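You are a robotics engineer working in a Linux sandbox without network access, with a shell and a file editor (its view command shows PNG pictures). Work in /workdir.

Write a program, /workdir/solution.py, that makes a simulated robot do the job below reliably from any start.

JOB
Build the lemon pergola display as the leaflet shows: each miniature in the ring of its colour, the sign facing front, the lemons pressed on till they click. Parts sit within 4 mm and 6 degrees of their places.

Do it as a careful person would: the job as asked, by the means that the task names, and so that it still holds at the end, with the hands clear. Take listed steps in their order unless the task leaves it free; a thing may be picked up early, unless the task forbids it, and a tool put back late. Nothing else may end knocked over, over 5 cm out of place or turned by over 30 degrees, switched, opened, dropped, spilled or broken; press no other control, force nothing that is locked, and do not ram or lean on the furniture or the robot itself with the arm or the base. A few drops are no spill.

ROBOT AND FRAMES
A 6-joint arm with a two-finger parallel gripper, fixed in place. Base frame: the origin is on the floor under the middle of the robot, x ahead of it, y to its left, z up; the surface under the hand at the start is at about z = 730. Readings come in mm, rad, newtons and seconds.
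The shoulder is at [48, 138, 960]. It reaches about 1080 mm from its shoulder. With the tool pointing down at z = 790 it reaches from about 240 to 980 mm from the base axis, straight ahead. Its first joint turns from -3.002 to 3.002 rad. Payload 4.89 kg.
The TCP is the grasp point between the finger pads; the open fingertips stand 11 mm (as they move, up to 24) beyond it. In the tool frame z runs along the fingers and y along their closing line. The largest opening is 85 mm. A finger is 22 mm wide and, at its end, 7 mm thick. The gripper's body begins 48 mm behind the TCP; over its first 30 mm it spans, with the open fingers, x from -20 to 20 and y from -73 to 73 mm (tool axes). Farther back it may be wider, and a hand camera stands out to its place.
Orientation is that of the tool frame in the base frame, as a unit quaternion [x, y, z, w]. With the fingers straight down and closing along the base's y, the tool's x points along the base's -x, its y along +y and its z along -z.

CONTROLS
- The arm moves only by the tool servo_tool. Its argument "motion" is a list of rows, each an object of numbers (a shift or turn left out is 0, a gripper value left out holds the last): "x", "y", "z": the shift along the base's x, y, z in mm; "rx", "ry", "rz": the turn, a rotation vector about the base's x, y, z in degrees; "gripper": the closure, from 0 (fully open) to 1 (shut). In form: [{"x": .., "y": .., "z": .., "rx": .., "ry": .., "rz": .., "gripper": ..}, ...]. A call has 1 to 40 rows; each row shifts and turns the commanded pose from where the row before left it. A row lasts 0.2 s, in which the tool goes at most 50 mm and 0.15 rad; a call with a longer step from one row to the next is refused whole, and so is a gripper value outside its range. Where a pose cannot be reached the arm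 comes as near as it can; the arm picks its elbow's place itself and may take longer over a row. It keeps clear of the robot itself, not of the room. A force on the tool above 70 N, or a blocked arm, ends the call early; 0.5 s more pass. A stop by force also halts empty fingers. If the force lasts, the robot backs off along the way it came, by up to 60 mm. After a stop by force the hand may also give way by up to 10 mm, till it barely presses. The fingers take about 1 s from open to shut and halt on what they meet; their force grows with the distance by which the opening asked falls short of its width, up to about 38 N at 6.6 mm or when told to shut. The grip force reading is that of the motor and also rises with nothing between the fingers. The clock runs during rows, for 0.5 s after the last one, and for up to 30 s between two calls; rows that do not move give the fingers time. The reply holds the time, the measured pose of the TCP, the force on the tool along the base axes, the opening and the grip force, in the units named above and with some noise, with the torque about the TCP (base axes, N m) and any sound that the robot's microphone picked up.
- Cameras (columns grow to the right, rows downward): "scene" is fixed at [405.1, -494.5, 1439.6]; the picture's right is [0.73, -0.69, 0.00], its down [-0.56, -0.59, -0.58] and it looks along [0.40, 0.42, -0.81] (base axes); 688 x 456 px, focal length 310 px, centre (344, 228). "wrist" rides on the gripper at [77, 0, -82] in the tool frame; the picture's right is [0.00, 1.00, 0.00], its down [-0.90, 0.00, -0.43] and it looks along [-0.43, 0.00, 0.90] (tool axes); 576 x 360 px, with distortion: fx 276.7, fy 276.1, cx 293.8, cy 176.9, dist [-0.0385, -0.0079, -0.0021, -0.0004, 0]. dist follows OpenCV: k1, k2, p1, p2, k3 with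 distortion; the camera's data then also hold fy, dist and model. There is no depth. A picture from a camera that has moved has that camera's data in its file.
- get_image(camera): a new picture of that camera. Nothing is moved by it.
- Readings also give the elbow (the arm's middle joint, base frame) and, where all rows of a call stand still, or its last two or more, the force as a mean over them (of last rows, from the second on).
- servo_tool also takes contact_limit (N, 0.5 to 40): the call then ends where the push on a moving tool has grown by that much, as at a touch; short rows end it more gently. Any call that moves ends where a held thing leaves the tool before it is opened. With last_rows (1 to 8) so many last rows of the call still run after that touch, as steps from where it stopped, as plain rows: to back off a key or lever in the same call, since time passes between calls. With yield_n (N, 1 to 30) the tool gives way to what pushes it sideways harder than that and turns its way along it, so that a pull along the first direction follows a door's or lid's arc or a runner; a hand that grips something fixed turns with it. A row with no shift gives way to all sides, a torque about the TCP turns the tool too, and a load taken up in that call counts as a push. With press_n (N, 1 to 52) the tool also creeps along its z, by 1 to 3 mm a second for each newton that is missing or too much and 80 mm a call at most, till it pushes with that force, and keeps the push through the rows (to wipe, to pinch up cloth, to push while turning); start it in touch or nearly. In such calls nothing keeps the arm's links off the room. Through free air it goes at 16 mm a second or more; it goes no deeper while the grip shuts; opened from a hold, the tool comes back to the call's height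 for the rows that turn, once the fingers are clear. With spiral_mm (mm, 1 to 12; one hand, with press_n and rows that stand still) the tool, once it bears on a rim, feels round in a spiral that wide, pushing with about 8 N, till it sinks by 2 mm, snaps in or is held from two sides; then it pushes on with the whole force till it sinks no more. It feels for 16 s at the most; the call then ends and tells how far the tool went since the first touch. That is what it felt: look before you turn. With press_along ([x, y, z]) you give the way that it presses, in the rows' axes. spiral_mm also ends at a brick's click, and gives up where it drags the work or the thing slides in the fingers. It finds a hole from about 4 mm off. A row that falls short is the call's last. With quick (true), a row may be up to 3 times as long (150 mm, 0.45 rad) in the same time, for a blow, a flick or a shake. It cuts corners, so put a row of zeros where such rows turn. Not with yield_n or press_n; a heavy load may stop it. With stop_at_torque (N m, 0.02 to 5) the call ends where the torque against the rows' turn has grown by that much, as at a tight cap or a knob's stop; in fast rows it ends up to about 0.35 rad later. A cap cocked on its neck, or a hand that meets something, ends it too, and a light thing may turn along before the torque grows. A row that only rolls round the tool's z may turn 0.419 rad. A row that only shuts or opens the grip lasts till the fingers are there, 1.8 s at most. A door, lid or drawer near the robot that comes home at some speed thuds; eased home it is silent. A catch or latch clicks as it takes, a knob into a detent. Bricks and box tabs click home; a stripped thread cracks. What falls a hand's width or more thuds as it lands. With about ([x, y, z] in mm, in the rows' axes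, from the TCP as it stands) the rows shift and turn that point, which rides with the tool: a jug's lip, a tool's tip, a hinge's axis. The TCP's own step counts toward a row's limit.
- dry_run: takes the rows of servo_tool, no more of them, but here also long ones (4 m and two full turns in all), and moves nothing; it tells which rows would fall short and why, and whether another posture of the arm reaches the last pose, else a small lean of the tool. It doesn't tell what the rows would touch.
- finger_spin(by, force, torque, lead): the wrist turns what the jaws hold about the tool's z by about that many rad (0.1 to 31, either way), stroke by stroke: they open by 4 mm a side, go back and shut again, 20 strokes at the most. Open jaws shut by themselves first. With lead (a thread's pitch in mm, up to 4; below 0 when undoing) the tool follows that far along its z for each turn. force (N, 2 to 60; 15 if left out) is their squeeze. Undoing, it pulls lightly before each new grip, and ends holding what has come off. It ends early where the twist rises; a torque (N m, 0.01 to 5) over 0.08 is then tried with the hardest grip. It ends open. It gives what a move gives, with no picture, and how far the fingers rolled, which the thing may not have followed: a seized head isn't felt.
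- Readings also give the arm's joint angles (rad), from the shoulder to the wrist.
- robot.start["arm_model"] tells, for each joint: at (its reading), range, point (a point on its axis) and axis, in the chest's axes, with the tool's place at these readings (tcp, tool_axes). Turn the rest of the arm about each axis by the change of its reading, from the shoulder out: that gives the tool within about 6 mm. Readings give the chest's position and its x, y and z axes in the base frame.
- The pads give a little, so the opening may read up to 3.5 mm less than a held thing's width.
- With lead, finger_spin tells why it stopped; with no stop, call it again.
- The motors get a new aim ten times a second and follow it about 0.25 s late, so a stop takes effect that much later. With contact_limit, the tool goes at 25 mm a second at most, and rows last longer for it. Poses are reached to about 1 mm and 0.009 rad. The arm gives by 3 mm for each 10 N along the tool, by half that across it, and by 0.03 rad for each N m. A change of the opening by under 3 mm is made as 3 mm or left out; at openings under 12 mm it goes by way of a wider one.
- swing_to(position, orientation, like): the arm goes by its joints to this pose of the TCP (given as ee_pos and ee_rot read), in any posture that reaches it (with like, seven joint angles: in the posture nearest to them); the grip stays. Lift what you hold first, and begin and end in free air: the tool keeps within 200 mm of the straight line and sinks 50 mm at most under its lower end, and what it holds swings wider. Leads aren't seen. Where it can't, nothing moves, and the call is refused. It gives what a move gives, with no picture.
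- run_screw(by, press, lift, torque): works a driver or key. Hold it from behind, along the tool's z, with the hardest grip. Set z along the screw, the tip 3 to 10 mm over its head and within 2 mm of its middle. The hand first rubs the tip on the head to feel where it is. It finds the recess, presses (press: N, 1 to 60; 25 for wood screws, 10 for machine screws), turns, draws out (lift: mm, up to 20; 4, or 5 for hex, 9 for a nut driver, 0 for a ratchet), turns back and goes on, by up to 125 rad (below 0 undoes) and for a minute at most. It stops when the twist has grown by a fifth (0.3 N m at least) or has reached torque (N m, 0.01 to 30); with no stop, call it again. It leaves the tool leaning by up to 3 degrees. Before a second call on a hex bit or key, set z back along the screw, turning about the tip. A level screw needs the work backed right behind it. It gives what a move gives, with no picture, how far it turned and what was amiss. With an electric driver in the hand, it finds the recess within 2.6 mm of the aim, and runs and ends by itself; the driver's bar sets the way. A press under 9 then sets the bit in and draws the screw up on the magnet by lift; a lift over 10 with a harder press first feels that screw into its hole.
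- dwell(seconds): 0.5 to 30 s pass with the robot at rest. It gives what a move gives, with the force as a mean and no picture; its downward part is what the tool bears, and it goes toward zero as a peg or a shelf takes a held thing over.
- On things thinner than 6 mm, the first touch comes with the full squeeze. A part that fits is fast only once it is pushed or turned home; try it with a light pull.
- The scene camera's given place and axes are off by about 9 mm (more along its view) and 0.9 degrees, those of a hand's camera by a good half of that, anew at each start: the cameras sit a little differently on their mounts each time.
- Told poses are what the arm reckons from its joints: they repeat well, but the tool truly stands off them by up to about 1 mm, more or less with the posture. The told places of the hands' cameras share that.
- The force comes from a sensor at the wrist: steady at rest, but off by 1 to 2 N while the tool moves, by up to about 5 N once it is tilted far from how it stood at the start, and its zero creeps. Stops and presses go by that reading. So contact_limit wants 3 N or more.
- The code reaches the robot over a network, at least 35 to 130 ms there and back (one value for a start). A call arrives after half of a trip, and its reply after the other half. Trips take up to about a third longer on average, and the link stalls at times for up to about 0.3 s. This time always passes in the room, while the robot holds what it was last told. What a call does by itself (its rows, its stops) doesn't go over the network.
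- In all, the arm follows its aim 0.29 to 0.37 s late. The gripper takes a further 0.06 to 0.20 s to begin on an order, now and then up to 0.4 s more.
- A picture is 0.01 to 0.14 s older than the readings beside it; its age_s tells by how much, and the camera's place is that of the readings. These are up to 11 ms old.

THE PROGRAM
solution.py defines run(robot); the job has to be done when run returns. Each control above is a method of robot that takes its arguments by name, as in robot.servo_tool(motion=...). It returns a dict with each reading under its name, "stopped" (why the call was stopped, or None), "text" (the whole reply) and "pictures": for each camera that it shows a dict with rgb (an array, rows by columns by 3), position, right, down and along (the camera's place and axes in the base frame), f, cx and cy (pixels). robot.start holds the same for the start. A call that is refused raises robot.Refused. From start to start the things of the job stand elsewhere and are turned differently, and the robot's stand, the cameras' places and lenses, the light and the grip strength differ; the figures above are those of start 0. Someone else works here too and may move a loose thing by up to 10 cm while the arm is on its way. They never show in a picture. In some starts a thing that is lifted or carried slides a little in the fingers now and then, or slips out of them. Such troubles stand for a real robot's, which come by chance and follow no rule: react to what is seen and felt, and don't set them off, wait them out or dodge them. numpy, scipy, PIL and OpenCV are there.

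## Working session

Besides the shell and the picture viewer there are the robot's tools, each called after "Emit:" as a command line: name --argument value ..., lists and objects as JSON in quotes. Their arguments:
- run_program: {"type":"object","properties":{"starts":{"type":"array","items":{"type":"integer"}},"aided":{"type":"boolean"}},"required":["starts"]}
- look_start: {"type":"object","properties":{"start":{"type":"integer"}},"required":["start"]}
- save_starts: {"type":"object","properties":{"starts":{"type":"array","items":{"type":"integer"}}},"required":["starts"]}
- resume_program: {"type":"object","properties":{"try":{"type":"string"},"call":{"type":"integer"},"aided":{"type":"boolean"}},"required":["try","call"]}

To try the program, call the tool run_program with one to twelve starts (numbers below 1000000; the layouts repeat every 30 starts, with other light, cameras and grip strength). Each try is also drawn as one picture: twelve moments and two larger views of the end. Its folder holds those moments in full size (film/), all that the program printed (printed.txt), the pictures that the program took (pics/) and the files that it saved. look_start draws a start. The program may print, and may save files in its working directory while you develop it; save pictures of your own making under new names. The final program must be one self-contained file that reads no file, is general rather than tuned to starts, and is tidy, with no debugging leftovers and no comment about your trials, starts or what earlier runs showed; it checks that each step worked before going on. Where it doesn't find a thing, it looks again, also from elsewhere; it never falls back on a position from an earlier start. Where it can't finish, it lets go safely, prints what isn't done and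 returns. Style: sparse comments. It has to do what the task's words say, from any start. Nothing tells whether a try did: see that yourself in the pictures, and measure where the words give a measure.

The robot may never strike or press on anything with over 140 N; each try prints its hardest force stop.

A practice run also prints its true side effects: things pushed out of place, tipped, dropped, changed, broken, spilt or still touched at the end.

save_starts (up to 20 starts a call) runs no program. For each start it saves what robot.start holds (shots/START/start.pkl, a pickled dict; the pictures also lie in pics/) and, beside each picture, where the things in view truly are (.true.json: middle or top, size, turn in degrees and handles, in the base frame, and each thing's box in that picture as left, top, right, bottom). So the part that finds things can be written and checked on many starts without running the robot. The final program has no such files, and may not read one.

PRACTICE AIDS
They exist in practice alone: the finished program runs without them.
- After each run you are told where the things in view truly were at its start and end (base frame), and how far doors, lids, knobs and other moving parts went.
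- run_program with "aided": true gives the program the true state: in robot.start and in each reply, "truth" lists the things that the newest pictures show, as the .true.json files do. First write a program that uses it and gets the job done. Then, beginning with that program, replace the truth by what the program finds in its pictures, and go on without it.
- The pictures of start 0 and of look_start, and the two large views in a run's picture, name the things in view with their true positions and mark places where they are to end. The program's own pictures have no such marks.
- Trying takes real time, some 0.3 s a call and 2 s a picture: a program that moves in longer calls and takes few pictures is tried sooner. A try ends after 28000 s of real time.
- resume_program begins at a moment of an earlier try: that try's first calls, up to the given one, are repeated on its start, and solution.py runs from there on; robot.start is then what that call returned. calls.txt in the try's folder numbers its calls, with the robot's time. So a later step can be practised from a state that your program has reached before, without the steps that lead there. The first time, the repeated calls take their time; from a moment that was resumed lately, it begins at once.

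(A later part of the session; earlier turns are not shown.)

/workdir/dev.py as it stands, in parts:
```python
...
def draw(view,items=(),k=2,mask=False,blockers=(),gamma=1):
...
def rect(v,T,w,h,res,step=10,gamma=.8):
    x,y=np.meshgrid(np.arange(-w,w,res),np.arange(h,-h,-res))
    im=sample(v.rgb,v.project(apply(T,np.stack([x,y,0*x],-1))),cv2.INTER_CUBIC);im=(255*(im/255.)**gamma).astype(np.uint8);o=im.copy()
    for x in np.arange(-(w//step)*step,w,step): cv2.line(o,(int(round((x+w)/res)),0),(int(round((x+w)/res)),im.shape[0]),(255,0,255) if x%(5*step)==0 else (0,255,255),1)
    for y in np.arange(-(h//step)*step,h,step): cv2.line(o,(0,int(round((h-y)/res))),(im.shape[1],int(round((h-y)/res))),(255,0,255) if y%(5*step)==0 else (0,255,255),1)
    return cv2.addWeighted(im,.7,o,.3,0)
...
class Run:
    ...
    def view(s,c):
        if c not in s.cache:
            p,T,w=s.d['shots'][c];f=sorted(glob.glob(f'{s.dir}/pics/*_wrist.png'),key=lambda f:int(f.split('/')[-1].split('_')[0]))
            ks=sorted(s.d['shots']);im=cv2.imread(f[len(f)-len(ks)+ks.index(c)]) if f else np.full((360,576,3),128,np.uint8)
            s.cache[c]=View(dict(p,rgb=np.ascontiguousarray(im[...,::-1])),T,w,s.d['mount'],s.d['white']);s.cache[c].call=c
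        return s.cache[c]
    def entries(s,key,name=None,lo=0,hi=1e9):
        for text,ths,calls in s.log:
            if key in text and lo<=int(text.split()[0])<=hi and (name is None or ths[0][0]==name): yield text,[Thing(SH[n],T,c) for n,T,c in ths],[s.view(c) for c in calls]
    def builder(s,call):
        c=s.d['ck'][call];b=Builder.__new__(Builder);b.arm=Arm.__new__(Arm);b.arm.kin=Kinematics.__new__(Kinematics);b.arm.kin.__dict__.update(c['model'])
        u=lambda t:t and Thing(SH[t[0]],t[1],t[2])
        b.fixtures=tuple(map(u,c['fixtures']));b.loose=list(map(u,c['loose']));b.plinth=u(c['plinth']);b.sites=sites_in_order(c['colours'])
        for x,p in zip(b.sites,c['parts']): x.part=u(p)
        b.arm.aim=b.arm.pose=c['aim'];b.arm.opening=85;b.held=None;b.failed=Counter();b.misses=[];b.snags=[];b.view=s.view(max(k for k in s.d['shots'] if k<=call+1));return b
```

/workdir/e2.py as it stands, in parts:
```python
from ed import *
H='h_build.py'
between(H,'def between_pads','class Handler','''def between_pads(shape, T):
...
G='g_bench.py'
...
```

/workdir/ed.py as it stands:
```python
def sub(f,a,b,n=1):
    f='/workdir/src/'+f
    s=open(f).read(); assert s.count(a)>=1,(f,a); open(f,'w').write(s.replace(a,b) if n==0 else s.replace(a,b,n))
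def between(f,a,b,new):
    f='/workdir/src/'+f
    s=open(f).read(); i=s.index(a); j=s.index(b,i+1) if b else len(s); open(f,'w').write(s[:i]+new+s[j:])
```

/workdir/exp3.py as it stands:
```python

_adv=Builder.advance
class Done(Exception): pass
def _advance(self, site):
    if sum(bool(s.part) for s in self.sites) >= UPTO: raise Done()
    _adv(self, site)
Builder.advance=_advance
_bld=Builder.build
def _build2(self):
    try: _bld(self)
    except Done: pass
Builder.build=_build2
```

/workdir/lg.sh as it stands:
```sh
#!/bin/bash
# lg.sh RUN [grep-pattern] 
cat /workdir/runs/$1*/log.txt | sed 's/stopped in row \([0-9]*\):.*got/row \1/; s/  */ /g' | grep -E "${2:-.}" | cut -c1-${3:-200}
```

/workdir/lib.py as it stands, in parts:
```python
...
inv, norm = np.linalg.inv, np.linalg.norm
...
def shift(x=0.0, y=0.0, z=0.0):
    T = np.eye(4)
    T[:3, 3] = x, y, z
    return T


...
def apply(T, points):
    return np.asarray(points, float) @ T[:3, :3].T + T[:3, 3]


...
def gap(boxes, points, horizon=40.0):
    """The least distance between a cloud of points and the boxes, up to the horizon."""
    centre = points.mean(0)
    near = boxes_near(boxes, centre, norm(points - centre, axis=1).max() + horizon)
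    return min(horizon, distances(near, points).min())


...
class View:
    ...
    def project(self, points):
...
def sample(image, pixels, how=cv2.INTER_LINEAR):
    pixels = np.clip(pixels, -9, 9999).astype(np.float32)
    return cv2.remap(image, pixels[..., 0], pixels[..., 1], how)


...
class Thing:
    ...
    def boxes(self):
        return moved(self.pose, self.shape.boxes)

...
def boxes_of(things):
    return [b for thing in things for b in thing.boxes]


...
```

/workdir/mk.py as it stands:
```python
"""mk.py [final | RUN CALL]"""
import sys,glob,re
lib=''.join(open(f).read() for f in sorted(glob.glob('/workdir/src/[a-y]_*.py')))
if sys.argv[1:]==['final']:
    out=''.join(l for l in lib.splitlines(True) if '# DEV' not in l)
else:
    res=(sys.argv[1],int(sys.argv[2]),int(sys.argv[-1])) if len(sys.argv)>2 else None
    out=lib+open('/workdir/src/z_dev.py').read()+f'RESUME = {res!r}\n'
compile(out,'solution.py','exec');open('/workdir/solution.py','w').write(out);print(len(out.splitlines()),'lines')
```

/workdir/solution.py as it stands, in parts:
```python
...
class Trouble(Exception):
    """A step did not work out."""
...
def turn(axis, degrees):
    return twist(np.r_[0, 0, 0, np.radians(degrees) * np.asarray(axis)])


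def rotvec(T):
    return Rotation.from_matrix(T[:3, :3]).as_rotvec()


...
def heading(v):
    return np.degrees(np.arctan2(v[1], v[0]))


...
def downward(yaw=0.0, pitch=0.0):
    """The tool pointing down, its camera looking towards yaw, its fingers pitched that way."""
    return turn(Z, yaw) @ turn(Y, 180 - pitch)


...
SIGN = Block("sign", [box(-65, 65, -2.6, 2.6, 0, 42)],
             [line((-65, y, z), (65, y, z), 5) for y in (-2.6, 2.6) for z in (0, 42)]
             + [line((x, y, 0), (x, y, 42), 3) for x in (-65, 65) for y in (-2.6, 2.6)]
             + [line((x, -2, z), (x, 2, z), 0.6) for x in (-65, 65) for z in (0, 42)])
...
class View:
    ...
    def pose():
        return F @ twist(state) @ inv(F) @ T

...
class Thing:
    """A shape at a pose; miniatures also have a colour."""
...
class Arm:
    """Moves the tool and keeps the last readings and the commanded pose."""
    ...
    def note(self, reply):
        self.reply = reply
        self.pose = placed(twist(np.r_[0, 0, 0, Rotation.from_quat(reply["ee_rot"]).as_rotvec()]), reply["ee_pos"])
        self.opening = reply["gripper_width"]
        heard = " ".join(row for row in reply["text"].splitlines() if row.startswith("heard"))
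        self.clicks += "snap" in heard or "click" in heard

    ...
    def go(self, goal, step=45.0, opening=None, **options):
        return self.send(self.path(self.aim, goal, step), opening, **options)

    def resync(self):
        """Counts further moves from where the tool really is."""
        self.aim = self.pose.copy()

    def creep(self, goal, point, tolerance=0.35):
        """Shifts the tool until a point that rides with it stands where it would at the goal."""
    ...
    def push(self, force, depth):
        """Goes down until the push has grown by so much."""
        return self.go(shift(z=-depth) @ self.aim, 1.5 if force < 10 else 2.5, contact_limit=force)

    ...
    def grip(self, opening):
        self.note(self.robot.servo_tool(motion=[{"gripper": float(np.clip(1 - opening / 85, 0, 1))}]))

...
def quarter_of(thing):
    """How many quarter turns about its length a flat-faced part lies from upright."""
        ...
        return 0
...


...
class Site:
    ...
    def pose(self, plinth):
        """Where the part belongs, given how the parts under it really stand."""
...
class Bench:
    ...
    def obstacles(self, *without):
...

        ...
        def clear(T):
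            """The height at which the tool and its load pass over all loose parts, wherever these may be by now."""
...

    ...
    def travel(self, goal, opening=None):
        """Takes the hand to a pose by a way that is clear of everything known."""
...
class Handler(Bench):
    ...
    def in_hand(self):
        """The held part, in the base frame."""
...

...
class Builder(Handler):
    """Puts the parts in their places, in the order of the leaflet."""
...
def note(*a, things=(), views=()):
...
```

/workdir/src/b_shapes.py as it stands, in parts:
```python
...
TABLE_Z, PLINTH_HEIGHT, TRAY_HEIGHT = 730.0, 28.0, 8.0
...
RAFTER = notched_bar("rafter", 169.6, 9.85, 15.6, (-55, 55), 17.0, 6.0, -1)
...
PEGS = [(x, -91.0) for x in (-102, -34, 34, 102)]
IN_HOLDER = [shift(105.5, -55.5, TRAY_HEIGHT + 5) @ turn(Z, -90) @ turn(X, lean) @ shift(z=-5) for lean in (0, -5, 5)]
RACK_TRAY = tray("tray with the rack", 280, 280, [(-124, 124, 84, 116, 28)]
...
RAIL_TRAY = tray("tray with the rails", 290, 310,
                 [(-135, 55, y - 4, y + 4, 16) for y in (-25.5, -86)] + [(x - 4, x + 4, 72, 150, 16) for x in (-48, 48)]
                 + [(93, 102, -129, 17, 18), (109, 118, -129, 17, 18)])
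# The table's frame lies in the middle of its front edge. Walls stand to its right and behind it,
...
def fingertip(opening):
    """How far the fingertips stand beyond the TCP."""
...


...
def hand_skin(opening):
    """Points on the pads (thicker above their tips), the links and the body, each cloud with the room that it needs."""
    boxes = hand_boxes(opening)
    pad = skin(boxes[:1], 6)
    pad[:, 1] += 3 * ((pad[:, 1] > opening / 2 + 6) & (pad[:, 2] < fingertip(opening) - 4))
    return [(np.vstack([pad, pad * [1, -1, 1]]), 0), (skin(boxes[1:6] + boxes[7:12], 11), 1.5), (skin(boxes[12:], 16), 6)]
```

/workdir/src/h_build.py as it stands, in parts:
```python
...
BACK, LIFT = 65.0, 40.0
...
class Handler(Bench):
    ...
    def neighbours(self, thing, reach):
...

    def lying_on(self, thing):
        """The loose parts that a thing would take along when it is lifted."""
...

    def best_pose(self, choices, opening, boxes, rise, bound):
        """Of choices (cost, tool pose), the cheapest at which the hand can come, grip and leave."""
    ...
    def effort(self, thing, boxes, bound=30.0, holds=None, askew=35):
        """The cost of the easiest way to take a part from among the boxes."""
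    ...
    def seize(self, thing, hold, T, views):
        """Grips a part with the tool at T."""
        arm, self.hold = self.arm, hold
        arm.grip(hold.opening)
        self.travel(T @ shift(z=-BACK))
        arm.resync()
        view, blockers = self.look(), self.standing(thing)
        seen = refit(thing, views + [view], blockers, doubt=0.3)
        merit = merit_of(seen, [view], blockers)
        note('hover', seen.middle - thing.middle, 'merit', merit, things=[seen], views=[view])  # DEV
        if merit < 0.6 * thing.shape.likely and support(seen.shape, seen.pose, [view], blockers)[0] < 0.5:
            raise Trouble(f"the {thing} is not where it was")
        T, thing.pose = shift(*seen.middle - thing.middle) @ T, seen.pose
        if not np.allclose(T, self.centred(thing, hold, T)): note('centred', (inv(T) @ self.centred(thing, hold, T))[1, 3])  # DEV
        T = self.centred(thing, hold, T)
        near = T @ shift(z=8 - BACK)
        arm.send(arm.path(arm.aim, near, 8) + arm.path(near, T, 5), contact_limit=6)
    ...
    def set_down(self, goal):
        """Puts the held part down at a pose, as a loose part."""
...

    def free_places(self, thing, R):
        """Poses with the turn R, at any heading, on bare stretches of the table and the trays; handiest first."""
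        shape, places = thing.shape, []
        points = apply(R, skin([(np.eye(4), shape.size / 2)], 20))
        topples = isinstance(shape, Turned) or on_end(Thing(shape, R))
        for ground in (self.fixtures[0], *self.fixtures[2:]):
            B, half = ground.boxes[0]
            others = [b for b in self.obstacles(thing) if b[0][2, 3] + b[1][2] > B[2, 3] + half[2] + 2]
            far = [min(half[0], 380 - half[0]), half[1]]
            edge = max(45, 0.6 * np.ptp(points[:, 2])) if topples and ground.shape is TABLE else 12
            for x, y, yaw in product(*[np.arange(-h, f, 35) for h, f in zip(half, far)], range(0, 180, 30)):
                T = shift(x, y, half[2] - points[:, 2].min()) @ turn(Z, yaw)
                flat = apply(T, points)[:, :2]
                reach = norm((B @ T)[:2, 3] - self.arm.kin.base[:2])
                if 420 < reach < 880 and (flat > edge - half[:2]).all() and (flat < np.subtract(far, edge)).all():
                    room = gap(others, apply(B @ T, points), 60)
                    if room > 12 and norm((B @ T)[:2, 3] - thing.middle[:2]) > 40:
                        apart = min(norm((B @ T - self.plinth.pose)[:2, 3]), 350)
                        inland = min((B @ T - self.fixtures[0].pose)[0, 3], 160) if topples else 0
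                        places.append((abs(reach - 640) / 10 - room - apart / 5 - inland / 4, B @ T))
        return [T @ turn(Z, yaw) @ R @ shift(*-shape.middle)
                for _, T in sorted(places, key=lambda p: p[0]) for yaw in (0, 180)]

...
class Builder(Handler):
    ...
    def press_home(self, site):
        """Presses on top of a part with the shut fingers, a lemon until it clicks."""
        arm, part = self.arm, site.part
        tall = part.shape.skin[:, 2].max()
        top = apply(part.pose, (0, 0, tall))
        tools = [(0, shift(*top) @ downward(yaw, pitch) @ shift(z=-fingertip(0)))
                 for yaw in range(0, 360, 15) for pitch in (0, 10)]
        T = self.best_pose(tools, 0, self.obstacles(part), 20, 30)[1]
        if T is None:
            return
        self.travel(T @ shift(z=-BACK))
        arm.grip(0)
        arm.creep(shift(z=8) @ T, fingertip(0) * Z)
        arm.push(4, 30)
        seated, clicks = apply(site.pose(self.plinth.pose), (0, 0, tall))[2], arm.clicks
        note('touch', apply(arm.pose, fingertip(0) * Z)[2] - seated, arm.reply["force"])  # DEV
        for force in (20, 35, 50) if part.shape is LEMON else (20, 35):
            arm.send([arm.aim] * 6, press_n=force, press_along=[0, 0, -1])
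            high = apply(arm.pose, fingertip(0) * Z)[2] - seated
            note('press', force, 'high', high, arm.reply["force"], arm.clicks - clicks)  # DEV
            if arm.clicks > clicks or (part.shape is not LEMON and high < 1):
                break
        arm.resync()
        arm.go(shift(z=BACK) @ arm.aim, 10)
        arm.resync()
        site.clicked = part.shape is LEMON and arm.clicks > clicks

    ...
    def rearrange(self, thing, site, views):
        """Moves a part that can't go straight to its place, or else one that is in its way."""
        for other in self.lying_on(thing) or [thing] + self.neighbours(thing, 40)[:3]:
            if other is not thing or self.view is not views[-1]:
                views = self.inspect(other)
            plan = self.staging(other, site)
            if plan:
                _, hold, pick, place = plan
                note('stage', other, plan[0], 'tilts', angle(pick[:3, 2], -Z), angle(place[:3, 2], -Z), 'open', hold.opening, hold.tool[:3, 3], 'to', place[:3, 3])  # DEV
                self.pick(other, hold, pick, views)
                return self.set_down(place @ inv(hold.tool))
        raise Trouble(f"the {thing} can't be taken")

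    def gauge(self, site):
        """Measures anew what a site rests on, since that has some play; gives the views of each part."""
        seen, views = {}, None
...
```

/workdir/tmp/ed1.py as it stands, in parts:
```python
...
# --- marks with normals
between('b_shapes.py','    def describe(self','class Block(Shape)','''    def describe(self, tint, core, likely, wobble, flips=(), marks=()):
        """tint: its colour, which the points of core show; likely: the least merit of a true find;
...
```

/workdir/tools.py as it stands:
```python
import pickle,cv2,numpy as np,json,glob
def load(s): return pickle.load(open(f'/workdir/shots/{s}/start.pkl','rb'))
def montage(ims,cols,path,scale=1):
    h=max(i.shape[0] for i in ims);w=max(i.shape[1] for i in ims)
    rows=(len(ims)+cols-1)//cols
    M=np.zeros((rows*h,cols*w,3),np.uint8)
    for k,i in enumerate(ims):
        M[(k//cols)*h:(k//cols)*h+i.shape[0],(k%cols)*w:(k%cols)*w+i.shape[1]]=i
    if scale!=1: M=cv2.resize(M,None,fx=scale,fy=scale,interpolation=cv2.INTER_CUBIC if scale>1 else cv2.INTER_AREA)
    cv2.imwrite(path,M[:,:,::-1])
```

Emit:
resume_program --try "054_start25" --call 345

```text
start 25: the program ran to its end; ended at 1113 s after 146 calls; force stops 0; side effects: pg lemon3 on the floor; picture: runs/059_start25/film.png
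truly, at the start (base frame, mm): tiled pergola plinth middle [605.0, -33.0, 744.0], turned 156.0 degrees; chestnut post middle [681.0, 380.0, 831.0], turned -89.0 degrees; chestnut post middle [681.0, 312.0, 831.0], turned -89.0 degrees; chestnut post middle [682.0, 244.0, 831.0], turned -89.0 degrees; chestnut post middle [683.0, 176.0, 831.0], turned -89.0 degrees; notched beam middle [799.0, -407.0, 738.0], turned 88.0 degrees; notched beam middle [706.0, -382.0, 754.0], turned -94.0 degrees; pergola rafter middle [602.0, -221.0, 744.0], turned -107.0 degrees; pergola rafter middle [568.0, -309.0, 754.0], turned -94.0 degrees; pergola rafter middle [545.0, -366.0, 754.0], turned 87.0 degrees; pergola rafter middle [562.0, -409.0, 754.0], turned -94.0 degrees; lemon display miniature middle [587.0, 220.0, 789.0], turned -76.0 degrees; melon display miniature middle [586.0, 391.0, 789.0], turned -109.0 degrees; pistachio display miniature middle [588.0, 163.0, 789.0], turned -65.0 degrees; aniseed display miniature middle [587.0, 277.0, 789.0], turned -87.0 degrees; berry display miniature middle [586.0, 334.0, 789.0], turned -98.0 degrees
truly, at the end (base frame, mm): tiled pergola plinth middle [605.0, -33.0, 744.0], turned 156.0 degrees; chestnut post middle [681.0, 380.0, 831.0], turned -89.0 degrees; chestnut post middle [681.0, 312.0, 831.0], turned -89.0 degrees; chestnut post middle [682.0, 244.0, 831.0], turned -89.0 degrees; chestnut post middle [683.0, 176.0, 831.0], turned -89.0 degrees; notched beam middle [799.0, -407.0, 738.0], turned 88.0 degrees; notched beam middle [706.0, -383.0, 754.0], turned -93.0 degrees; pergola rafter middle [602.0, -221.0, 744.0], turned -107.0 degrees; pergola rafter middle [568.0, -309.0, 754.0], turned -93.0 degrees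; pergola rafter middle [546.0, -364.0, 754.0], turned 84.0 degrees; pergola rafter middle [568.0, -387.0, 751.0], turned -147.0 degrees; lemon display miniature middle [682.0, -72.0, 801.0], turned -105.0 degrees; melon display miniature middle [642.0, -54.0, 801.0], turned -147.0 degrees; pistachio display miniature middle [603.0, -38.0, 801.0], turned -90.0 degrees; aniseed display miniature middle [563.0, -19.0, 801.0], turned -113.0 degrees; berry display miniature middle [524.0, -3.0, 801.0], turned -137.0 degrees
Not placed: 1 x sign, 4 x post, 2 x beam, 4 x rafter, 4 x lemon; the fingers met something on their way to the sign.
calls 491 cpu 395
```

```bash
cd /workdir && ./lg.sh 059_start25 . 170 | grep -v "creep\|in hand 0\.\|track" | tail -60
```

```text
 347 702.8 --- checkpoint 5 cpu 0.55
 351 710.7 inspect sign [561.3 -431.2 748.1] [-0.4 0.4 0.4] tilt 71.11 merit 0.64
 351 710.7 stage sign 12.62 tilts 24.34 15.00 open 49 [6.1 22.3 21.0] to [673.4 90.9 755.4]
 354 723.8 hover [0.2 0.0 -0.1] merit 0.79
 356 727.6 snag [-0.6 0.4 -6.2] [0.2 0.0 0.2] 49.00 [0.5 0.0 -0.6] [-7.5 -5.1 -9.4]
 357 729.7 TROUBLE the fingers met something on their way to the sign
 391 798.2 surveyed 14 15 [0.0 -0.1 -0.1]
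 391 798.2 --- checkpoint 5 cpu 129.83
 395 833.8 inspect sign [561.8 -431.1 748.5] [0.2 0.5 0.4] tilt 71.12 merit 0.62
 395 833.8 stage sign 14.02 tilts 18.89 0.00 open 49 [0.0 20.2 21.0] to [679.6 90.9 753.3]
 398 846.9 hover [-0.1 -0.0 -0.1] merit 0.75
 400 850.6 snag [0.1 -0.4 -7.1] [0.0 0.2 -0.3] 49.00 [-0.2 -0.2 -0.7] [-15.6 5.9 -3.5]
 401 852.7 TROUBLE the fingers met something on their way to the sign
 435 921.6 surveyed 14 15 [-0.0 -0.0 -0.0]
 435 921.6 --- checkpoint 5 cpu 251.61
 439 958.9 inspect sign [561.3 -431.0 748.3] [-0.0 2.2 -3.9] tilt 70.93 merit 0.65
 439 958.9 stage sign 15.71 tilts 24.28 15.00 open 56 [46.1 22.3 21.0] to [537.1 171.3 762.9]
 442 971.4 hover [0.3 -0.1 -0.1] merit 0.74
 442 971.4 centred 2.00
 444 975.3 snag [0.2 -0.4 -5.3] [-0.0 -0.1 0.0] 56.20 [0.5 -0.1 -0.7] [-11.8 1.2 -6.1]
 445 977.4 TROUBLE the fingers met something on their way to the sign
 479 1047.4 surveyed 14 15 [0.0 0.1 0.0]
 479 1047.4 --- checkpoint 5 cpu 384.88
 483 1084.0 inspect sign [561.0 -431.1 748.2] [-0.5 1.9 -4.0] tilt 71.01 merit 0.64
 483 1084.0 stage sign 16.14 tilts 14.64 15.00 open 49 [-46.1 22.3 21.0] to [629.4 172.3 762.8]
 486 1096.6 hover [0.0 -0.0 -0.1] merit 0.63
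 486 1096.6 centred 0.50
 488 1102.0 shut 20.10 [-2.9 7.1 25.1] [0.5 0.3 13.9]
 490 1106.8 TROUBLE the fingers did not close on the sign
```

```bash
cd /workdir && cat > t78.py <<'E'
from dev import *
tiles=[]
for n,ck in (('059_start25',391),('057_start25',391)):
  r=Run(n);b=r.builder(ck);F=inv(b.fixtures[3].pose)
  for text,ths,vs in r.entries('snag'):
    v=vs[0];im=draw(v,[(t.shape,t.pose) for t in ths]+[(RAIL_TRAY,b.fixtures[3].pose)],2).copy();print(text)
    for k in (0,6):
        B,h=v.fingers[k];P=apply(B,[(x*h[0],y*h[1],h[2]) for x,y in ((1,1),(1,-1),(-1,-1),(-1,1))]);print('  ',apply(F,P).round(1).tolist())
        cv2.polylines(im,[(v.project(P)*2+1).astype(np.int32)],True,(255,0,255),1)
    for name,bx in (('sign',ths[0].boxes),('holder',b.fixtures[3].boxes[-2:]),('rails',b.fixtures[3].boxes[1:3]),('rafters',boxes_of(t for t in b.loose if t.shape is RAFTER))):
        print('    ',name,[round(float(gap(bx,apply(v.tool,c))),1) for c,_ in hand_skin(round(v.opening))[:2]],end='')
    print()
    tiles.append(im[250:650,330:850])
print(apply(F@ths[0].pose,[(0,y,z) for y in (-2.6,2.6) for z in (0,42)]))
tiles+=[tiles[0]*0]*(-len(tiles)%3)
cv2.imwrite('tmp/a.png',np.vstack([np.hstack(tiles[i:i+3]) for i in range(0,len(tiles),3)])[...,::-1])
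E
python3 t78.py
```

```text
 356  727.6 snag [-0.6 0.4 -6.2] [0.2 0.0 0.2] 49.00 [0.5 0.0 -0.6] [-7.5 -5.1 -9.4]
   [[26.5, -73.4, 40.2], [33.1, -73.7, 38.0], [31.9, -52.5, 32.4], [25.3, -52.2, 34.6]]
   [[85.0, -54.4, 14.4], [78.3, -54.1, 16.7], [79.5, -75.4, 22.3], [86.1, -75.6, 20.1]]
     sign [3.5, 21.4]     holder [3.5, 10.8]     rails [23.5, 40.0]     rafters [9.9, 26.9]
 400  850.6 snag [0.1 -0.4 -7.1] [0.0 0.2 -0.3] 49.00 [-0.2 -0.2 -0.7] [-15.6 5.9 -3.5]
   [[26.1, -64.6, 36.1], [32.7, -64.7, 33.8], [33.2, -42.8, 33.6], [26.6, -42.6, 35.8]]
   [[86.2, -44.2, 15.5], [79.6, -44.0, 17.7], [79.1, -66.0, 18.0], [85.7, -66.2, 15.7]]
     sign [4.8, 22.5]     holder [2.8, 11.7]     rails [22.0, 38.8]     rafters [11.5, 28.3]
 444  975.3 snag [0.2 -0.4 -5.3] [-0.0 -0.1 0.0] 56.20 [0.5 -0.1 -0.7] [-11.8 1.2 -6.1]
   [[20.9, -114.0, 42.8], [27.6, -114.2, 40.5], [26.3, -93.0, 35.0], [19.7, -92.8, 37.3]]
   [[85.8, -94.9, 14.4], [79.2, -94.7, 16.7], [80.4, -115.9, 22.2], [87.1, -116.1, 19.9]]
     sign [4.5, 22.3]     holder [2.6, 10.7]     rails [19.2, 36.9]     rafters [10.1, 27.4]
 356  722.7 snag [0.4 -0.5 -3.6] [-0.0 -0.3 0.3] 49.00 [0.9 0.4 -0.4] [-1.5 -10.8 -5.6]
   [[24.8, -18.3, 18.6], [31.8, -18.6, 18.6], [32.6, 2.6, 12.8], [25.6, 2.9, 12.8]]
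   [[88.6, 0.6, 12.8], [81.6, 0.8, 12.8], [80.8, -20.4, 18.6], [87.8, -20.6, 18.6]]
     sign [2.9, 12.0]     holder [1.4, 12.0]     rails [3.9, 21.0]     rafters [2.8, 5.9]
 400  839.0 snag [-0.2 0.4 -8.0] [-0.2 0.1 0.2] 56.20 [-0.3 -0.7 -1.4] [-13.2 -0.8 1.3]
   [[20.6, -54.6, 19.1], [27.6, -54.8, 19.1], [28.3, -33.5, 24.6], [21.4, -33.3, 24.6]]
   [[91.3, -35.5, 24.4], [84.3, -35.3, 24.4], [83.6, -56.6, 18.9], [90.6, -56.8, 18.9]]
     sign [7.8, 17.1]     holder [2.6, 18.1]     rails [9.4, 26.6]     rafters [-1.7, 10.3]
[[ 75.12 -55.28   8.55]
 [ 35.48 -53.89  22.37]
 [ 76.83 -55.27  13.46]
 [ 37.19 -53.89  27.28]]
```

View /workdir/tmp/a.png

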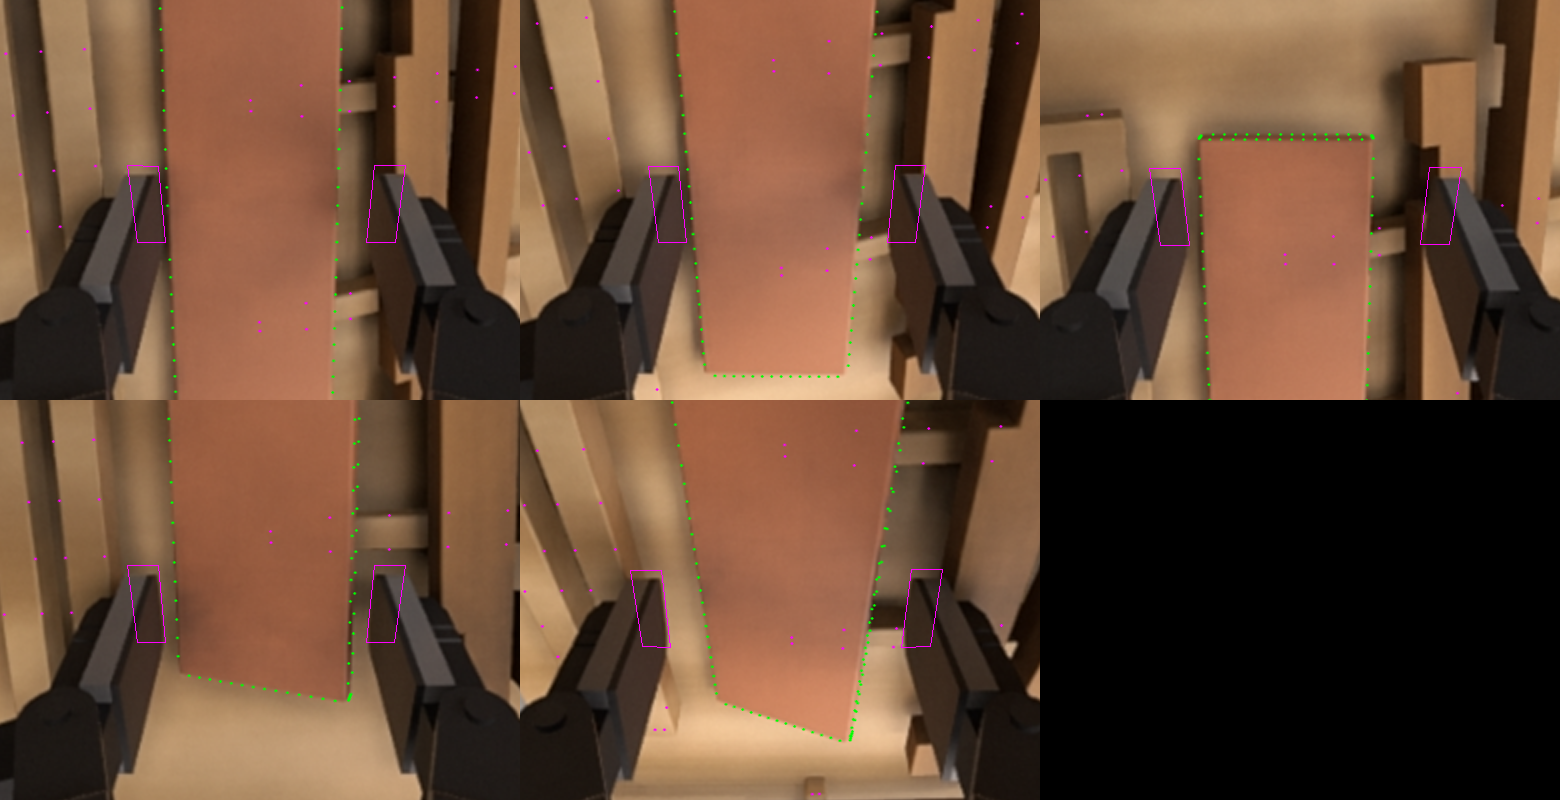

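```bash
cd /workdir && cat > t79.py <<'E'
from dev import *
r=Run('054_start25');b=r.builder(345);F=b.fixtures[3].pose
vs=[r.view(c) for c in (266,268,304,306,309,352,347,349)]
r2=Run('059_start25');vs+=[r2.view(c) for c in (354,398,442,400)]
rows=[]
for z in (13,15,17,19):
    row=[]
    for v in vs:
        im=rect(v,F@shift(105,-55,z),25,22,.2,5,1);row.append(im[::2,::2])
    rows.append(np.hstack(row))
for z in (13,15,17,19):
    row=[]
    for v in vs:
        im=rect(v,F@shift(105,-120,z),25,22,.2,5,1);row.append(im[::2,::2])
    rows.append(np.hstack(row))
cv2.imwrite('tmp/a.png',np.vstack(rows)[...,::-1])
# gradient profile across the holder for each height
for z in np.arange(12,21,1.):
    x=np.arange(80,130,.25);G=[]
    for v in vs:
        P=apply(F,np.stack(np.broadcast_arrays(x[None],np.arange(-100,-10,3.)[:,None],z),-1));u=v.project(P);im=sample(v.log,u).mean(2);ok=(sample(v.free,u)>.5).all(1)
        if ok.sum()>3: G.append(np.abs(np.gradient(im[ok].mean(0))))
    g=np.sqrt(np.array(G)).mean(0);pk=[i for i in range(1,len(g)-1) if g[i]>=g[i-1] and g[i]>g[i+1] and g[i]>.1]
    print(z,[(float(x[i]),round(float(g[i]),3)) for i in pk])
E
python3 t79.py
```

```text
12.0 [(88.25, 0.118), (98.5, 0.101), (102.0, 0.173), (103.0, 0.145), (104.5, 0.152), (108.0, 0.153), (109.5, 0.122), (110.25, 0.129), (115.25, 0.102), (115.75, 0.104), (118.0, 0.158), (119.0, 0.147), (120.0, 0.168)]
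13.0 [(88.0, 0.111), (91.75, 0.103), (98.75, 0.117), (102.0, 0.162), (103.0, 0.135), (103.5, 0.135), (105.0, 0.13), (108.0, 0.172), (115.75, 0.126), (118.25, 0.153), (120.0, 0.147), (120.75, 0.131), (122.0, 0.11)]
14.0 [(92.0, 0.111), (98.75, 0.114), (99.5, 0.114), (102.0, 0.163), (103.5, 0.134), (108.0, 0.181), (115.75, 0.126), (118.5, 0.143), (119.75, 0.125), (120.5, 0.125), (122.0, 0.113)]
15.0 [(80.25, 0.133), (92.0, 0.119), (102.0, 0.176), (103.5, 0.126), (107.0, 0.197), (108.75, 0.176), (116.0, 0.108), (116.75, 0.107), (118.5, 0.149), (120.25, 0.112), (120.75, 0.114), (122.25, 0.123)]
16.0 [(80.75, 0.127), (92.0, 0.124), (102.0, 0.188), (103.5, 0.12), (106.75, 0.209), (108.75, 0.172), (118.5, 0.163), (121.75, 0.13)]
17.0 [(81.5, 0.131), (92.0, 0.125), (102.0, 0.198), (105.25, 0.162), (106.75, 0.199), (108.25, 0.176), (118.5, 0.176), (121.25, 0.132)]
18.0 [(81.75, 0.134), (92.0, 0.151), (101.75, 0.239), (105.0, 0.158), (108.5, 0.214), (118.0, 0.2), (121.25, 0.123), (121.75, 0.121)]
19.0 [(82.0, 0.118), (92.0, 0.179), (101.75, 0.282), (105.25, 0.147), (108.25, 0.263), (118.0, 0.218), (119.75, 0.104), (122.0, 0.109)]
20.0 [(92.0, 0.191), (101.75, 0.315), (103.75, 0.112), (106.0, 0.138), (108.25, 0.295), (117.75, 0.23), (122.25, 0.109)]
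```

View /workdir/tmp/a.png

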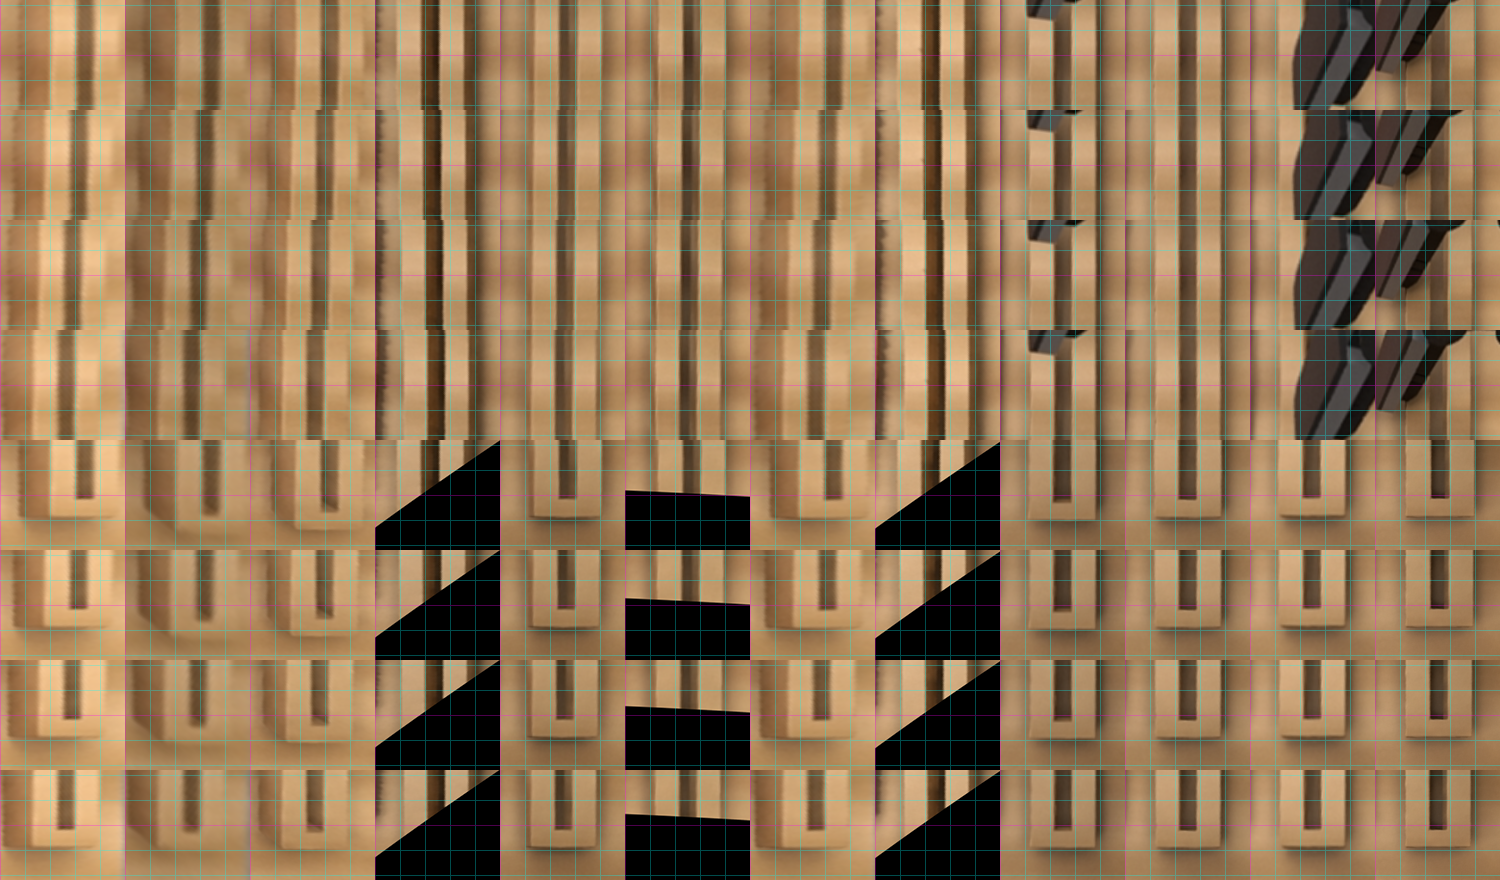

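```bash
cd /workdir && python3 - <<'E'
from ed import *
sub('b_shapes.py','pad[:, 1] += 3 * (','pad[:, 1] += 6 * (')
sub('b_shapes.py','[(93, 102, -129, 17, 18), (109, 118, -129, 17, 18)]','[(92, 101.8, -128, 18, 20), (108.2, 118, -128, 18, 20)]')
sub('b_shapes.py','shift(105.5, -55.5, TRAY_HEIGHT + 5)','shift(105, -55, TRAY_HEIGHT + 5)')
sub('h_build.py','''    def free_places(self, thing, R):
''','''    def touch(self, thing, point):
        """Sets the shut fingers on a point of a part, from above; tells whether there was room for that."""
        tools = [(0, shift(*point) @ downward(yaw, pitch) @ shift(z=-fingertip(0)))
                 for yaw in range(0, 360, 15) for pitch in (0, 10)]
        T = self.best_pose(tools, 0, self.obstacles(thing), 20, 30)[1]
        if T is None:
            return False
        self.travel(T @ shift(z=-BACK))
        self.arm.grip(0)
        self.arm.creep(shift(z=8) @ T, fingertip(0) * Z)
        self.arm.push(4, 30)
        return True

    def lift_off(self):
        self.arm.resync()
        self.arm.go(shift(z=BACK) @ self.arm.aim, 10)
        self.arm.resync()

    def slide(self, thing):
        """Slides a flat-faced part that the fingers can't get around to where they can."""
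        def free(way):
            points = np.vstack([apply(shift(*t * way + 3 * Z) @ thing.pose, shape.skin) for t in (0.25, 0.5, 0.75, 1)])
            return gap(boxes, points) > 0 and (thing.middle + way)[0] > self.fixtures[0].pose[0, 3] + 45

        shape, boxes, best = thing.shape, self.obstacles(thing), (22, None)
        ways = [apply(turn(Z, heading(thing.pose[:, 0]) + a), d * X) for d in (25, 50) for a in range(0, 360, 45)]
        for way in filter(free, ways):
            cost = self.effort(Thing(shape, shift(*way) @ thing.pose), boxes, best[0])
            if cost < best[0] - 1:
                best = cost, way
        top = thing.middle + Z * (shape.size / 2 / np.maximum(np.abs(thing.pose[2, :3]), 0.01)).min()
        note('slide', thing, *best)  # DEV
        if best[1] is None or not self.touch(thing, top):
            raise Trouble(f"the {thing} can't be taken")
        self.arm.go(shift(*best[1]) @ self.arm.aim, 4, press_n=5, press_along=[0, 0, -1])
        note('slid', self.arm.reply["force"], apply(self.arm.pose, fingertip(0) * Z) - top)  # DEV
        self.lift_off()
        thing.pose = shift(*best[1]) @ thing.pose

    def free_places(self, thing, R):
''')
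between('h_build.py','''        top = apply(part.pose, (0, 0, tall))
''','''        seated, clicks = apply(site''','''        if not self.touch(part, apply(part.pose, (0, 0, tall))):
            return
''')
sub('h_build.py','''        arm.resync()
        arm.go(shift(z=BACK) @ arm.aim, 10)
        arm.resync()
        site.clicked''','''        self.lift_off()
        site.clicked''')
sub('h_build.py','''        for other in self.lying_on(thing) or [thing] + self.neighbours(thing, 40)[:3]:
''','''        crowded = self.effort(thing, self.obstacles(*self.loose)) < 30
        for other in self.lying_on(thing) or [thing] + self.neighbours(thing, 40 if crowded else 8)[:3]:
''')
sub('h_build.py','''                return self.set_down(place @ inv(hold.tool))
        raise Trouble(f"the {thing} can't be taken")
''','''                return self.set_down(place @ inv(hold.tool))
        if isinstance(thing.shape, Turned) or np.ptp(apply(thing.pose, thing.shape.skin)[:, 2]) > 40:
            raise Trouble(f"the {thing} can't be taken")
        return self.slide(thing)
''')
E
sed -n '/def press_home/,/def bears/p' src/h_build.py; python3 mk.py 054_start25 345 && cat exp3.py >> solution.py && echo "UPTO=6;MAX_TROUBLES=3" >> solution.py
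```

```text
    def press_home(self, site):
        """Presses on top of a part with the shut fingers, a lemon until it clicks."""
        arm, part = self.arm, site.part
        tall = part.shape.skin[:, 2].max()
        if not self.touch(part, apply(part.pose, (0, 0, tall))):
            return
        seated, clicks = apply(site.pose(self.plinth.pose), (0, 0, tall))[2], arm.clicks
        note('touch', apply(arm.pose, fingertip(0) * Z)[2] - seated, arm.reply["force"])  # DEV
        for force in (20, 35, 50) if part.shape is LEMON else (20, 35):
            arm.send([arm.aim] * 6, press_n=force, press_along=[0, 0, -1])
            high = apply(arm.pose, fingertip(0) * Z)[2] - seated
            note('press', force, 'high', high, arm.reply["force"], arm.clicks - clicks)  # DEV
            if arm.clicks > clicks or (part.shape is not LEMON and high < 1):
                break
        self.lift_off()
        site.clicked = part.shape is LEMON and arm.clicks > clicks

    def bears(self, site):
2350 lines
```

Emit:
resume_program --try "054_start25" --call 345

```text
start 25: the program ran to its end; ended at 1033 s after 139 calls; force stops 0; side effects: pg lemon3 on the floor; picture: runs/060_start25/film.png
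truly, at the start (base frame, mm): tiled pergola plinth middle [605.0, -33.0, 744.0], turned 156.0 degrees; chestnut post middle [681.0, 380.0, 831.0], turned -89.0 degrees; chestnut post middle [681.0, 312.0, 831.0], turned -89.0 degrees; chestnut post middle [682.0, 244.0, 831.0], turned -89.0 degrees; chestnut post middle [683.0, 176.0, 831.0], turned -89.0 degrees; notched beam middle [799.0, -407.0, 738.0], turned 88.0 degrees; notched beam middle [706.0, -382.0, 754.0], turned -94.0 degrees; pergola rafter middle [602.0, -221.0, 744.0], turned -107.0 degrees; pergola rafter middle [568.0, -309.0, 754.0], turned -94.0 degrees; pergola rafter middle [545.0, -366.0, 754.0], turned 87.0 degrees; pergola rafter middle [562.0, -409.0, 754.0], turned -94.0 degrees; lemon display miniature middle [587.0, 220.0, 789.0], turned -76.0 degrees; melon display miniature middle [586.0, 391.0, 789.0], turned -109.0 degrees; pistachio display miniature middle [588.0, 163.0, 789.0], turned -65.0 degrees; aniseed display miniature middle [587.0, 277.0, 789.0], turned -87.0 degrees; berry display miniature middle [586.0, 334.0, 789.0], turned -98.0 degrees
truly, at the end (base frame, mm): tiled pergola plinth middle [605.0, -33.0, 744.0], turned 156.0 degrees; chestnut post middle [681.0, 380.0, 831.0], turned -89.0 degrees; chestnut post middle [681.0, 312.0, 831.0], turned -89.0 degrees; chestnut post middle [682.0, 244.0, 831.0], turned -89.0 degrees; chestnut post middle [683.0, 176.0, 831.0], turned -89.0 degrees; notched beam middle [799.0, -407.0, 738.0], turned 88.0 degrees; notched beam middle [706.0, -381.0, 754.0], turned -94.0 degrees; pergola rafter middle [607.0, -202.0, 735.0], turned 167.0 degrees; pergola rafter middle [569.0, -307.0, 754.0], turned -94.0 degrees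; pergola rafter middle [546.0, -362.0, 754.0], turned 83.0 degrees; pergola rafter middle [434.0, -469.0, 735.0], turned 180.0 degrees; lemon display miniature middle [682.0, -72.0, 801.0], turned -105.0 degrees; melon display miniature middle [642.0, -54.0, 801.0], turned -147.0 degrees; pistachio display miniature middle [603.0, -38.0, 801.0], turned -90.0 degrees; aniseed display miniature middle [563.0, -19.0, 801.0], turned -113.0 degrees; berry display miniature middle [524.0, -3.0, 801.0], turned -137.0 degrees
Not placed: 4 x post, 2 x beam, 4 x rafter, 4 x lemon; the sign did not come away.
calls 484 cpu 130
```

```bash
cd /workdir && ./lg.sh 060_start25 . 170 | grep -v "creep\|in hand 0\.\|track" | tail -60
```

```text
 347 702.7 --- checkpoint 5 cpu 0.45
 351 713.8 inspect sign [561.4 -431.2 748.2] [-0.3 0.4 0.4] tilt 71.21 merit 0.64
 355 726.4 inspect rafter [568.0 -386.8 751.6] [0.1 0.1 0.1] tilt 89.90 merit 0.67
 355 726.4 stage rafter 9.46 tilts 29.92 30.00 open 30 [82.4 -27.7 -0.0] to [434.1 -386.5 763.1]
 358 739.6 hover [0.0 0.0 -0.0] merit 0.74
 360 744.7 shut 16.00 [-1.3 0.2 -0.7] [-0.0 -0.8 -0.7]
 365 754.6 in hand 0 [-0.0 -0.3 0.0] [0.1 0.0 -0.0] merit 0.77
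 367 760.5 set down 0.24
 369 764.0 --- checkpoint 5 cpu 21.90
 373 776.8 inspect sign [561.2 -431.2 748.2] [-0.1 -0.0 -0.0] tilt 71.23 merit 0.58
 373 776.8 stage sign 14.99 tilts 0.57 0.00 open 49 [52.0 20.2 21.0] to [531.1 171.4 761.0]
 376 791.5 hover [0.1 -0.0 -0.1] merit 0.68
 376 791.5 centred 0.50
 378 796.5 shut 5.30 [-0.2 -1.1 0.2] [0.3 -1.2 0.3]
 380 800.4 TROUBLE the fingers did not close on the sign
 414 862.1 surveyed 14 15 [-0.1 -0.1 -0.0]
 414 862.1 --- checkpoint 5 cpu 83.45
 418 888.4 inspect sign [561.8 -431.3 758.9] [-0.1 -0.9 -0.5] tilt 2.99 merit 0.90
 418 888.4 plan 4.65 tilts 2.99 0.00 open 19 [0.0 -0.0 59.3]
 421 896.6 hover [0.0 -0.2 -0.1] merit 0.57
 423 901.9 shut 4.90 [-0.6 -0.4 0.7] [0.6 0.7 0.1]
 424 903.4 STOP stopped in row 5: the held thing left the tool; the commanded pose is now the measured one [-0.3 -0.3 -0.1] [-0.1 0.2 -16.6] [stopped in row 5: the held t
 424 903.4 TROUBLE the sign did not come away
 458 959.7 surveyed 14 15 [0.0 -0.0 -0.1]
 458 959.7 --- checkpoint 5 cpu 123.42
 462 984.3 inspect sign [561.9 -431.7 758.3] [0.4 -0.5 -1.1] tilt 1.94 merit 0.89
 462 984.3 plan 5.24 tilts 1.94 0.00 open 19 [-12.0 -0.0 59.3]
 465 993.3 hover [0.0 0.2 0.3] merit 0.60
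 467 998.3 shut 5.30 [-0.3 -0.4 0.4] [0.1 -0.1 1.4]
 472 1008.1 in hand 0 [0.0 -0.1 -0.0] [0.0 -0.0 -0.0] merit 0.70
 477 1020.3 led in -1.00 None [-0.7 -0.1 0.0] [0.1 0.0 0.0]
 478 1021.7 lowered high 2.20 [-0.7 -0.1] [-0.2 -0.5 -0.1] [0.1 -0.1 0.0]
 483 1027.8 measure sign [-0.7 0.6 -0.5] 1.22 merit 0.85
 483 1027.8 --- checkpoint 6 cpu 129.55
```

```bash
cd /workdir && wc -l exp4.py exp5.py; head -30 exp4.py; echo ----; head -30 exp5.py; grep -h "held thing left" runs/0[345]*/log.txt | grep STOP | wc -l; for f in runs/0[345]*/log.txt; do awk -v f=$f '/inspect/{p=$4" "$5} /shut/{t=$2} /STOP.*held thing/{printf "%s %s %s %.1f\n", substr(f,6,11), $1, p, $2-t}' $f; done | sed 's/\[[-0-9.]*//' | column -c 200
```

```text
  26 exp4.py
  12 exp5.py
  38 total

def _build(self):
    arm=self.arm;site=self.sites[5];
    for _ in range(3):
        try:
            thing=self.choose(site);views=self.inspect(thing)
            _,hold,pick,place=self.staging(thing,site);self.pick(thing,hold,pick,views);break
        except Trouble as e:
            note('TROUBLE',e);self.let_go();self.survey()
    note('hold',hold.tool[:3,3],angle(pick[:3,2],-Z),angle(place[:3,2],-Z))
    note('slope',np.degrees(thing.pose[2,0]))
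    goal=place@inv(hold.tool);seat=self.held.pose.copy();keep=self.held
    foot=apply(goal,SIGN.middle)-65*Z;away=unit(place[:3,2]*[1,1,0])
    self.travel(shift(z=25)@goal@inv(seat))
    for bias in BIASES:
        G=shift(*foot)@turn(np.cross(Z,away),bias)@shift(*-foot)@goal;T=G@inv(seat)
        arm.go(shift(z=10)@T,5);arm.creep(shift(z=10)@T,seat[:3,3]);arm.push(4,14)
        up=(arm.pose@seat)[:3,0];up=up*np.sign(up[2]);f=arm.reply['force'];A=arm.aim.copy();dz=arm.pose[2,3]-T[2,3]
        arm.grip(56);arm.note(arm.robot.dwell(seconds=2))
        v=self.look();S,m=fit(SIGN,goal,[v],(3,3,1,.02,.02,.02),4)
        note('BIAS',bias,'lean',np.degrees(up@away),'dz',dz,f,'merit',m,(S-goal)[:3,3],things=[Thing(SIGN,S)],views=[v])
        arm.go(shift(z=1.5)@A);P=arm.pose.copy();arm.grip(0);note('regrip',arm.opening)
        if arm.opening<35 or m<.4: break
        seat=inv(arm.pose)@placed(goal,S[:3,3]*[1,1,0]+goal[:3,3]*Z)
    arm.grip(56);self.held=None;arm.go(arm.aim@shift(z=-60),10)
Builder.build=_build
----

def _build(self):
    arm=self.arm;out=[]
    for x,y,yaw,roll in product((350,420,490,560),(-400,-250,-100,50,200,350),(-45,0,45),(90,)):
        T=shift(x,y,751)@downward(yaw,90)@turn(Z,roll)
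        if arm.kin.solve(T) is None: continue
        A=placed(downward(),(600,y,1000));B=placed(T,(650,y,900));rows=[];last=arm.aim
        for P in (A,B,shift(z=150)@T,T):
            step=np.r_[P[:3,3]-last[:3,3],np.degrees(rotvec(P@inv(last)))];rows.append(dict(zip(("x","y","z","rx","ry","rz"),step.tolist())));last=P
        out.append((T,arm.robot.dry_run(motion=rows)['text']))
    pickle.dump(out,open('dry.pkl','wb'))
Builder.build=_build
15bash: column: command not found
```

```bash
cd /workdir && for f in runs/0[2345]*/log.txt; do awk -v f=$f '/inspect/{p=$4" "$5} / shut /{t=$2} /STOP.*held thing/{printf "%s %s %s %.1f; ", substr(f,6,11), $1, p, $2-t}' $f; done | sed 's/\[[-0-9.]*//g'
```

```text
020_start8/ 85 green miniature 1.8; 021_start0/ 246 post  4.0; 022_start6/ 394 rafter  7.8; 022_start6/ 433 rafter  4.2; 024_start6/ 603 rafter  4.1; 027_start11 394 post  4.5; 027_start17 322 post  6.1; 028_start18 338 beam  1.4; 030_start17 350 sign  2.1; 032_start25 39 yellow miniature 2.4; 036_start25 224 sign  4.2; 038_start23 275 sign  4.2; 040_start23 238 sign  2.4; 047_start28 98 red miniature 1.7; 047_start28 512 post  1.8; 047_start28 547 post  4.4; 050_start33 424 rafter  4.3; 050_start33 463 rafter  4.2; 051_start40 487 rafter  2.3; 051_start43 322 beam  2.7; 052_start38 512 rafter  17.7; 052_start39 411 beam  1.6; 052_start45 360 beam  1.6; 
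```

```bash
cd /workdir && cat > exp6.py <<'E'

MAX_TROUBLES=22
RNG=[None];FUSE=[None];DROPS=Counter()
_pick,_send=Builder.pick,Arm.send
def _pick2(self,thing,hold,T,views):
    if RNG[0] is None or RNG[0][0] is not self: RNG[0]=(self,np.random.default_rng(int(abs(self.plinth.pose[0,3]))));DROPS.clear()
    rng=RNG[0][1];FUSE[0]=None
    p=(1 if DROPS[SIGN]<1 and not quarter_of(thing) else 0) if thing.shape is SIGN else P_DROP
    if rng.random()<p: FUSE[0]=[self,int(rng.integers(5,22))]
    _pick(self,thing,hold,T,views)
def _send2(self,poses,opening=None,**options):
    f=FUSE[0]
    if f and f[0].held is not None:
        if len(poses)<=f[1]: f[1]-=len(poses)
        else:
            FUSE[0]=None;rows,last=[],self.aim;DROPS[f[0].held.shape]+=1
            for T in poses[:f[1]+1]:
                step=np.r_[T[:3,3]-last[:3,3],np.degrees(rotvec(T@inv(last)))];rows.append(dict(zip(("x","y","z","rx","ry","rz"),step.tolist())));last=T
            rows[max(0,len(rows)-2)]['gripper']=float(1-(self.opening+8)/85)
            self.note(self.robot.servo_tool(motion=rows+[{'x':0}]*3));self.aim=last;self.reply['stopped']='DROP'
            note('DROP',f[0].held,f[0].in_hand().middle);f[0].held=None
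            return False
    return _send(self,poses,opening,**options)
Builder.pick,Arm.send=_pick2,_send2
E
python3 mk.py && cat exp6.py >> solution.py && echo "P_DROP=0.15" >> solution.py
```

```text
2350 lines
```

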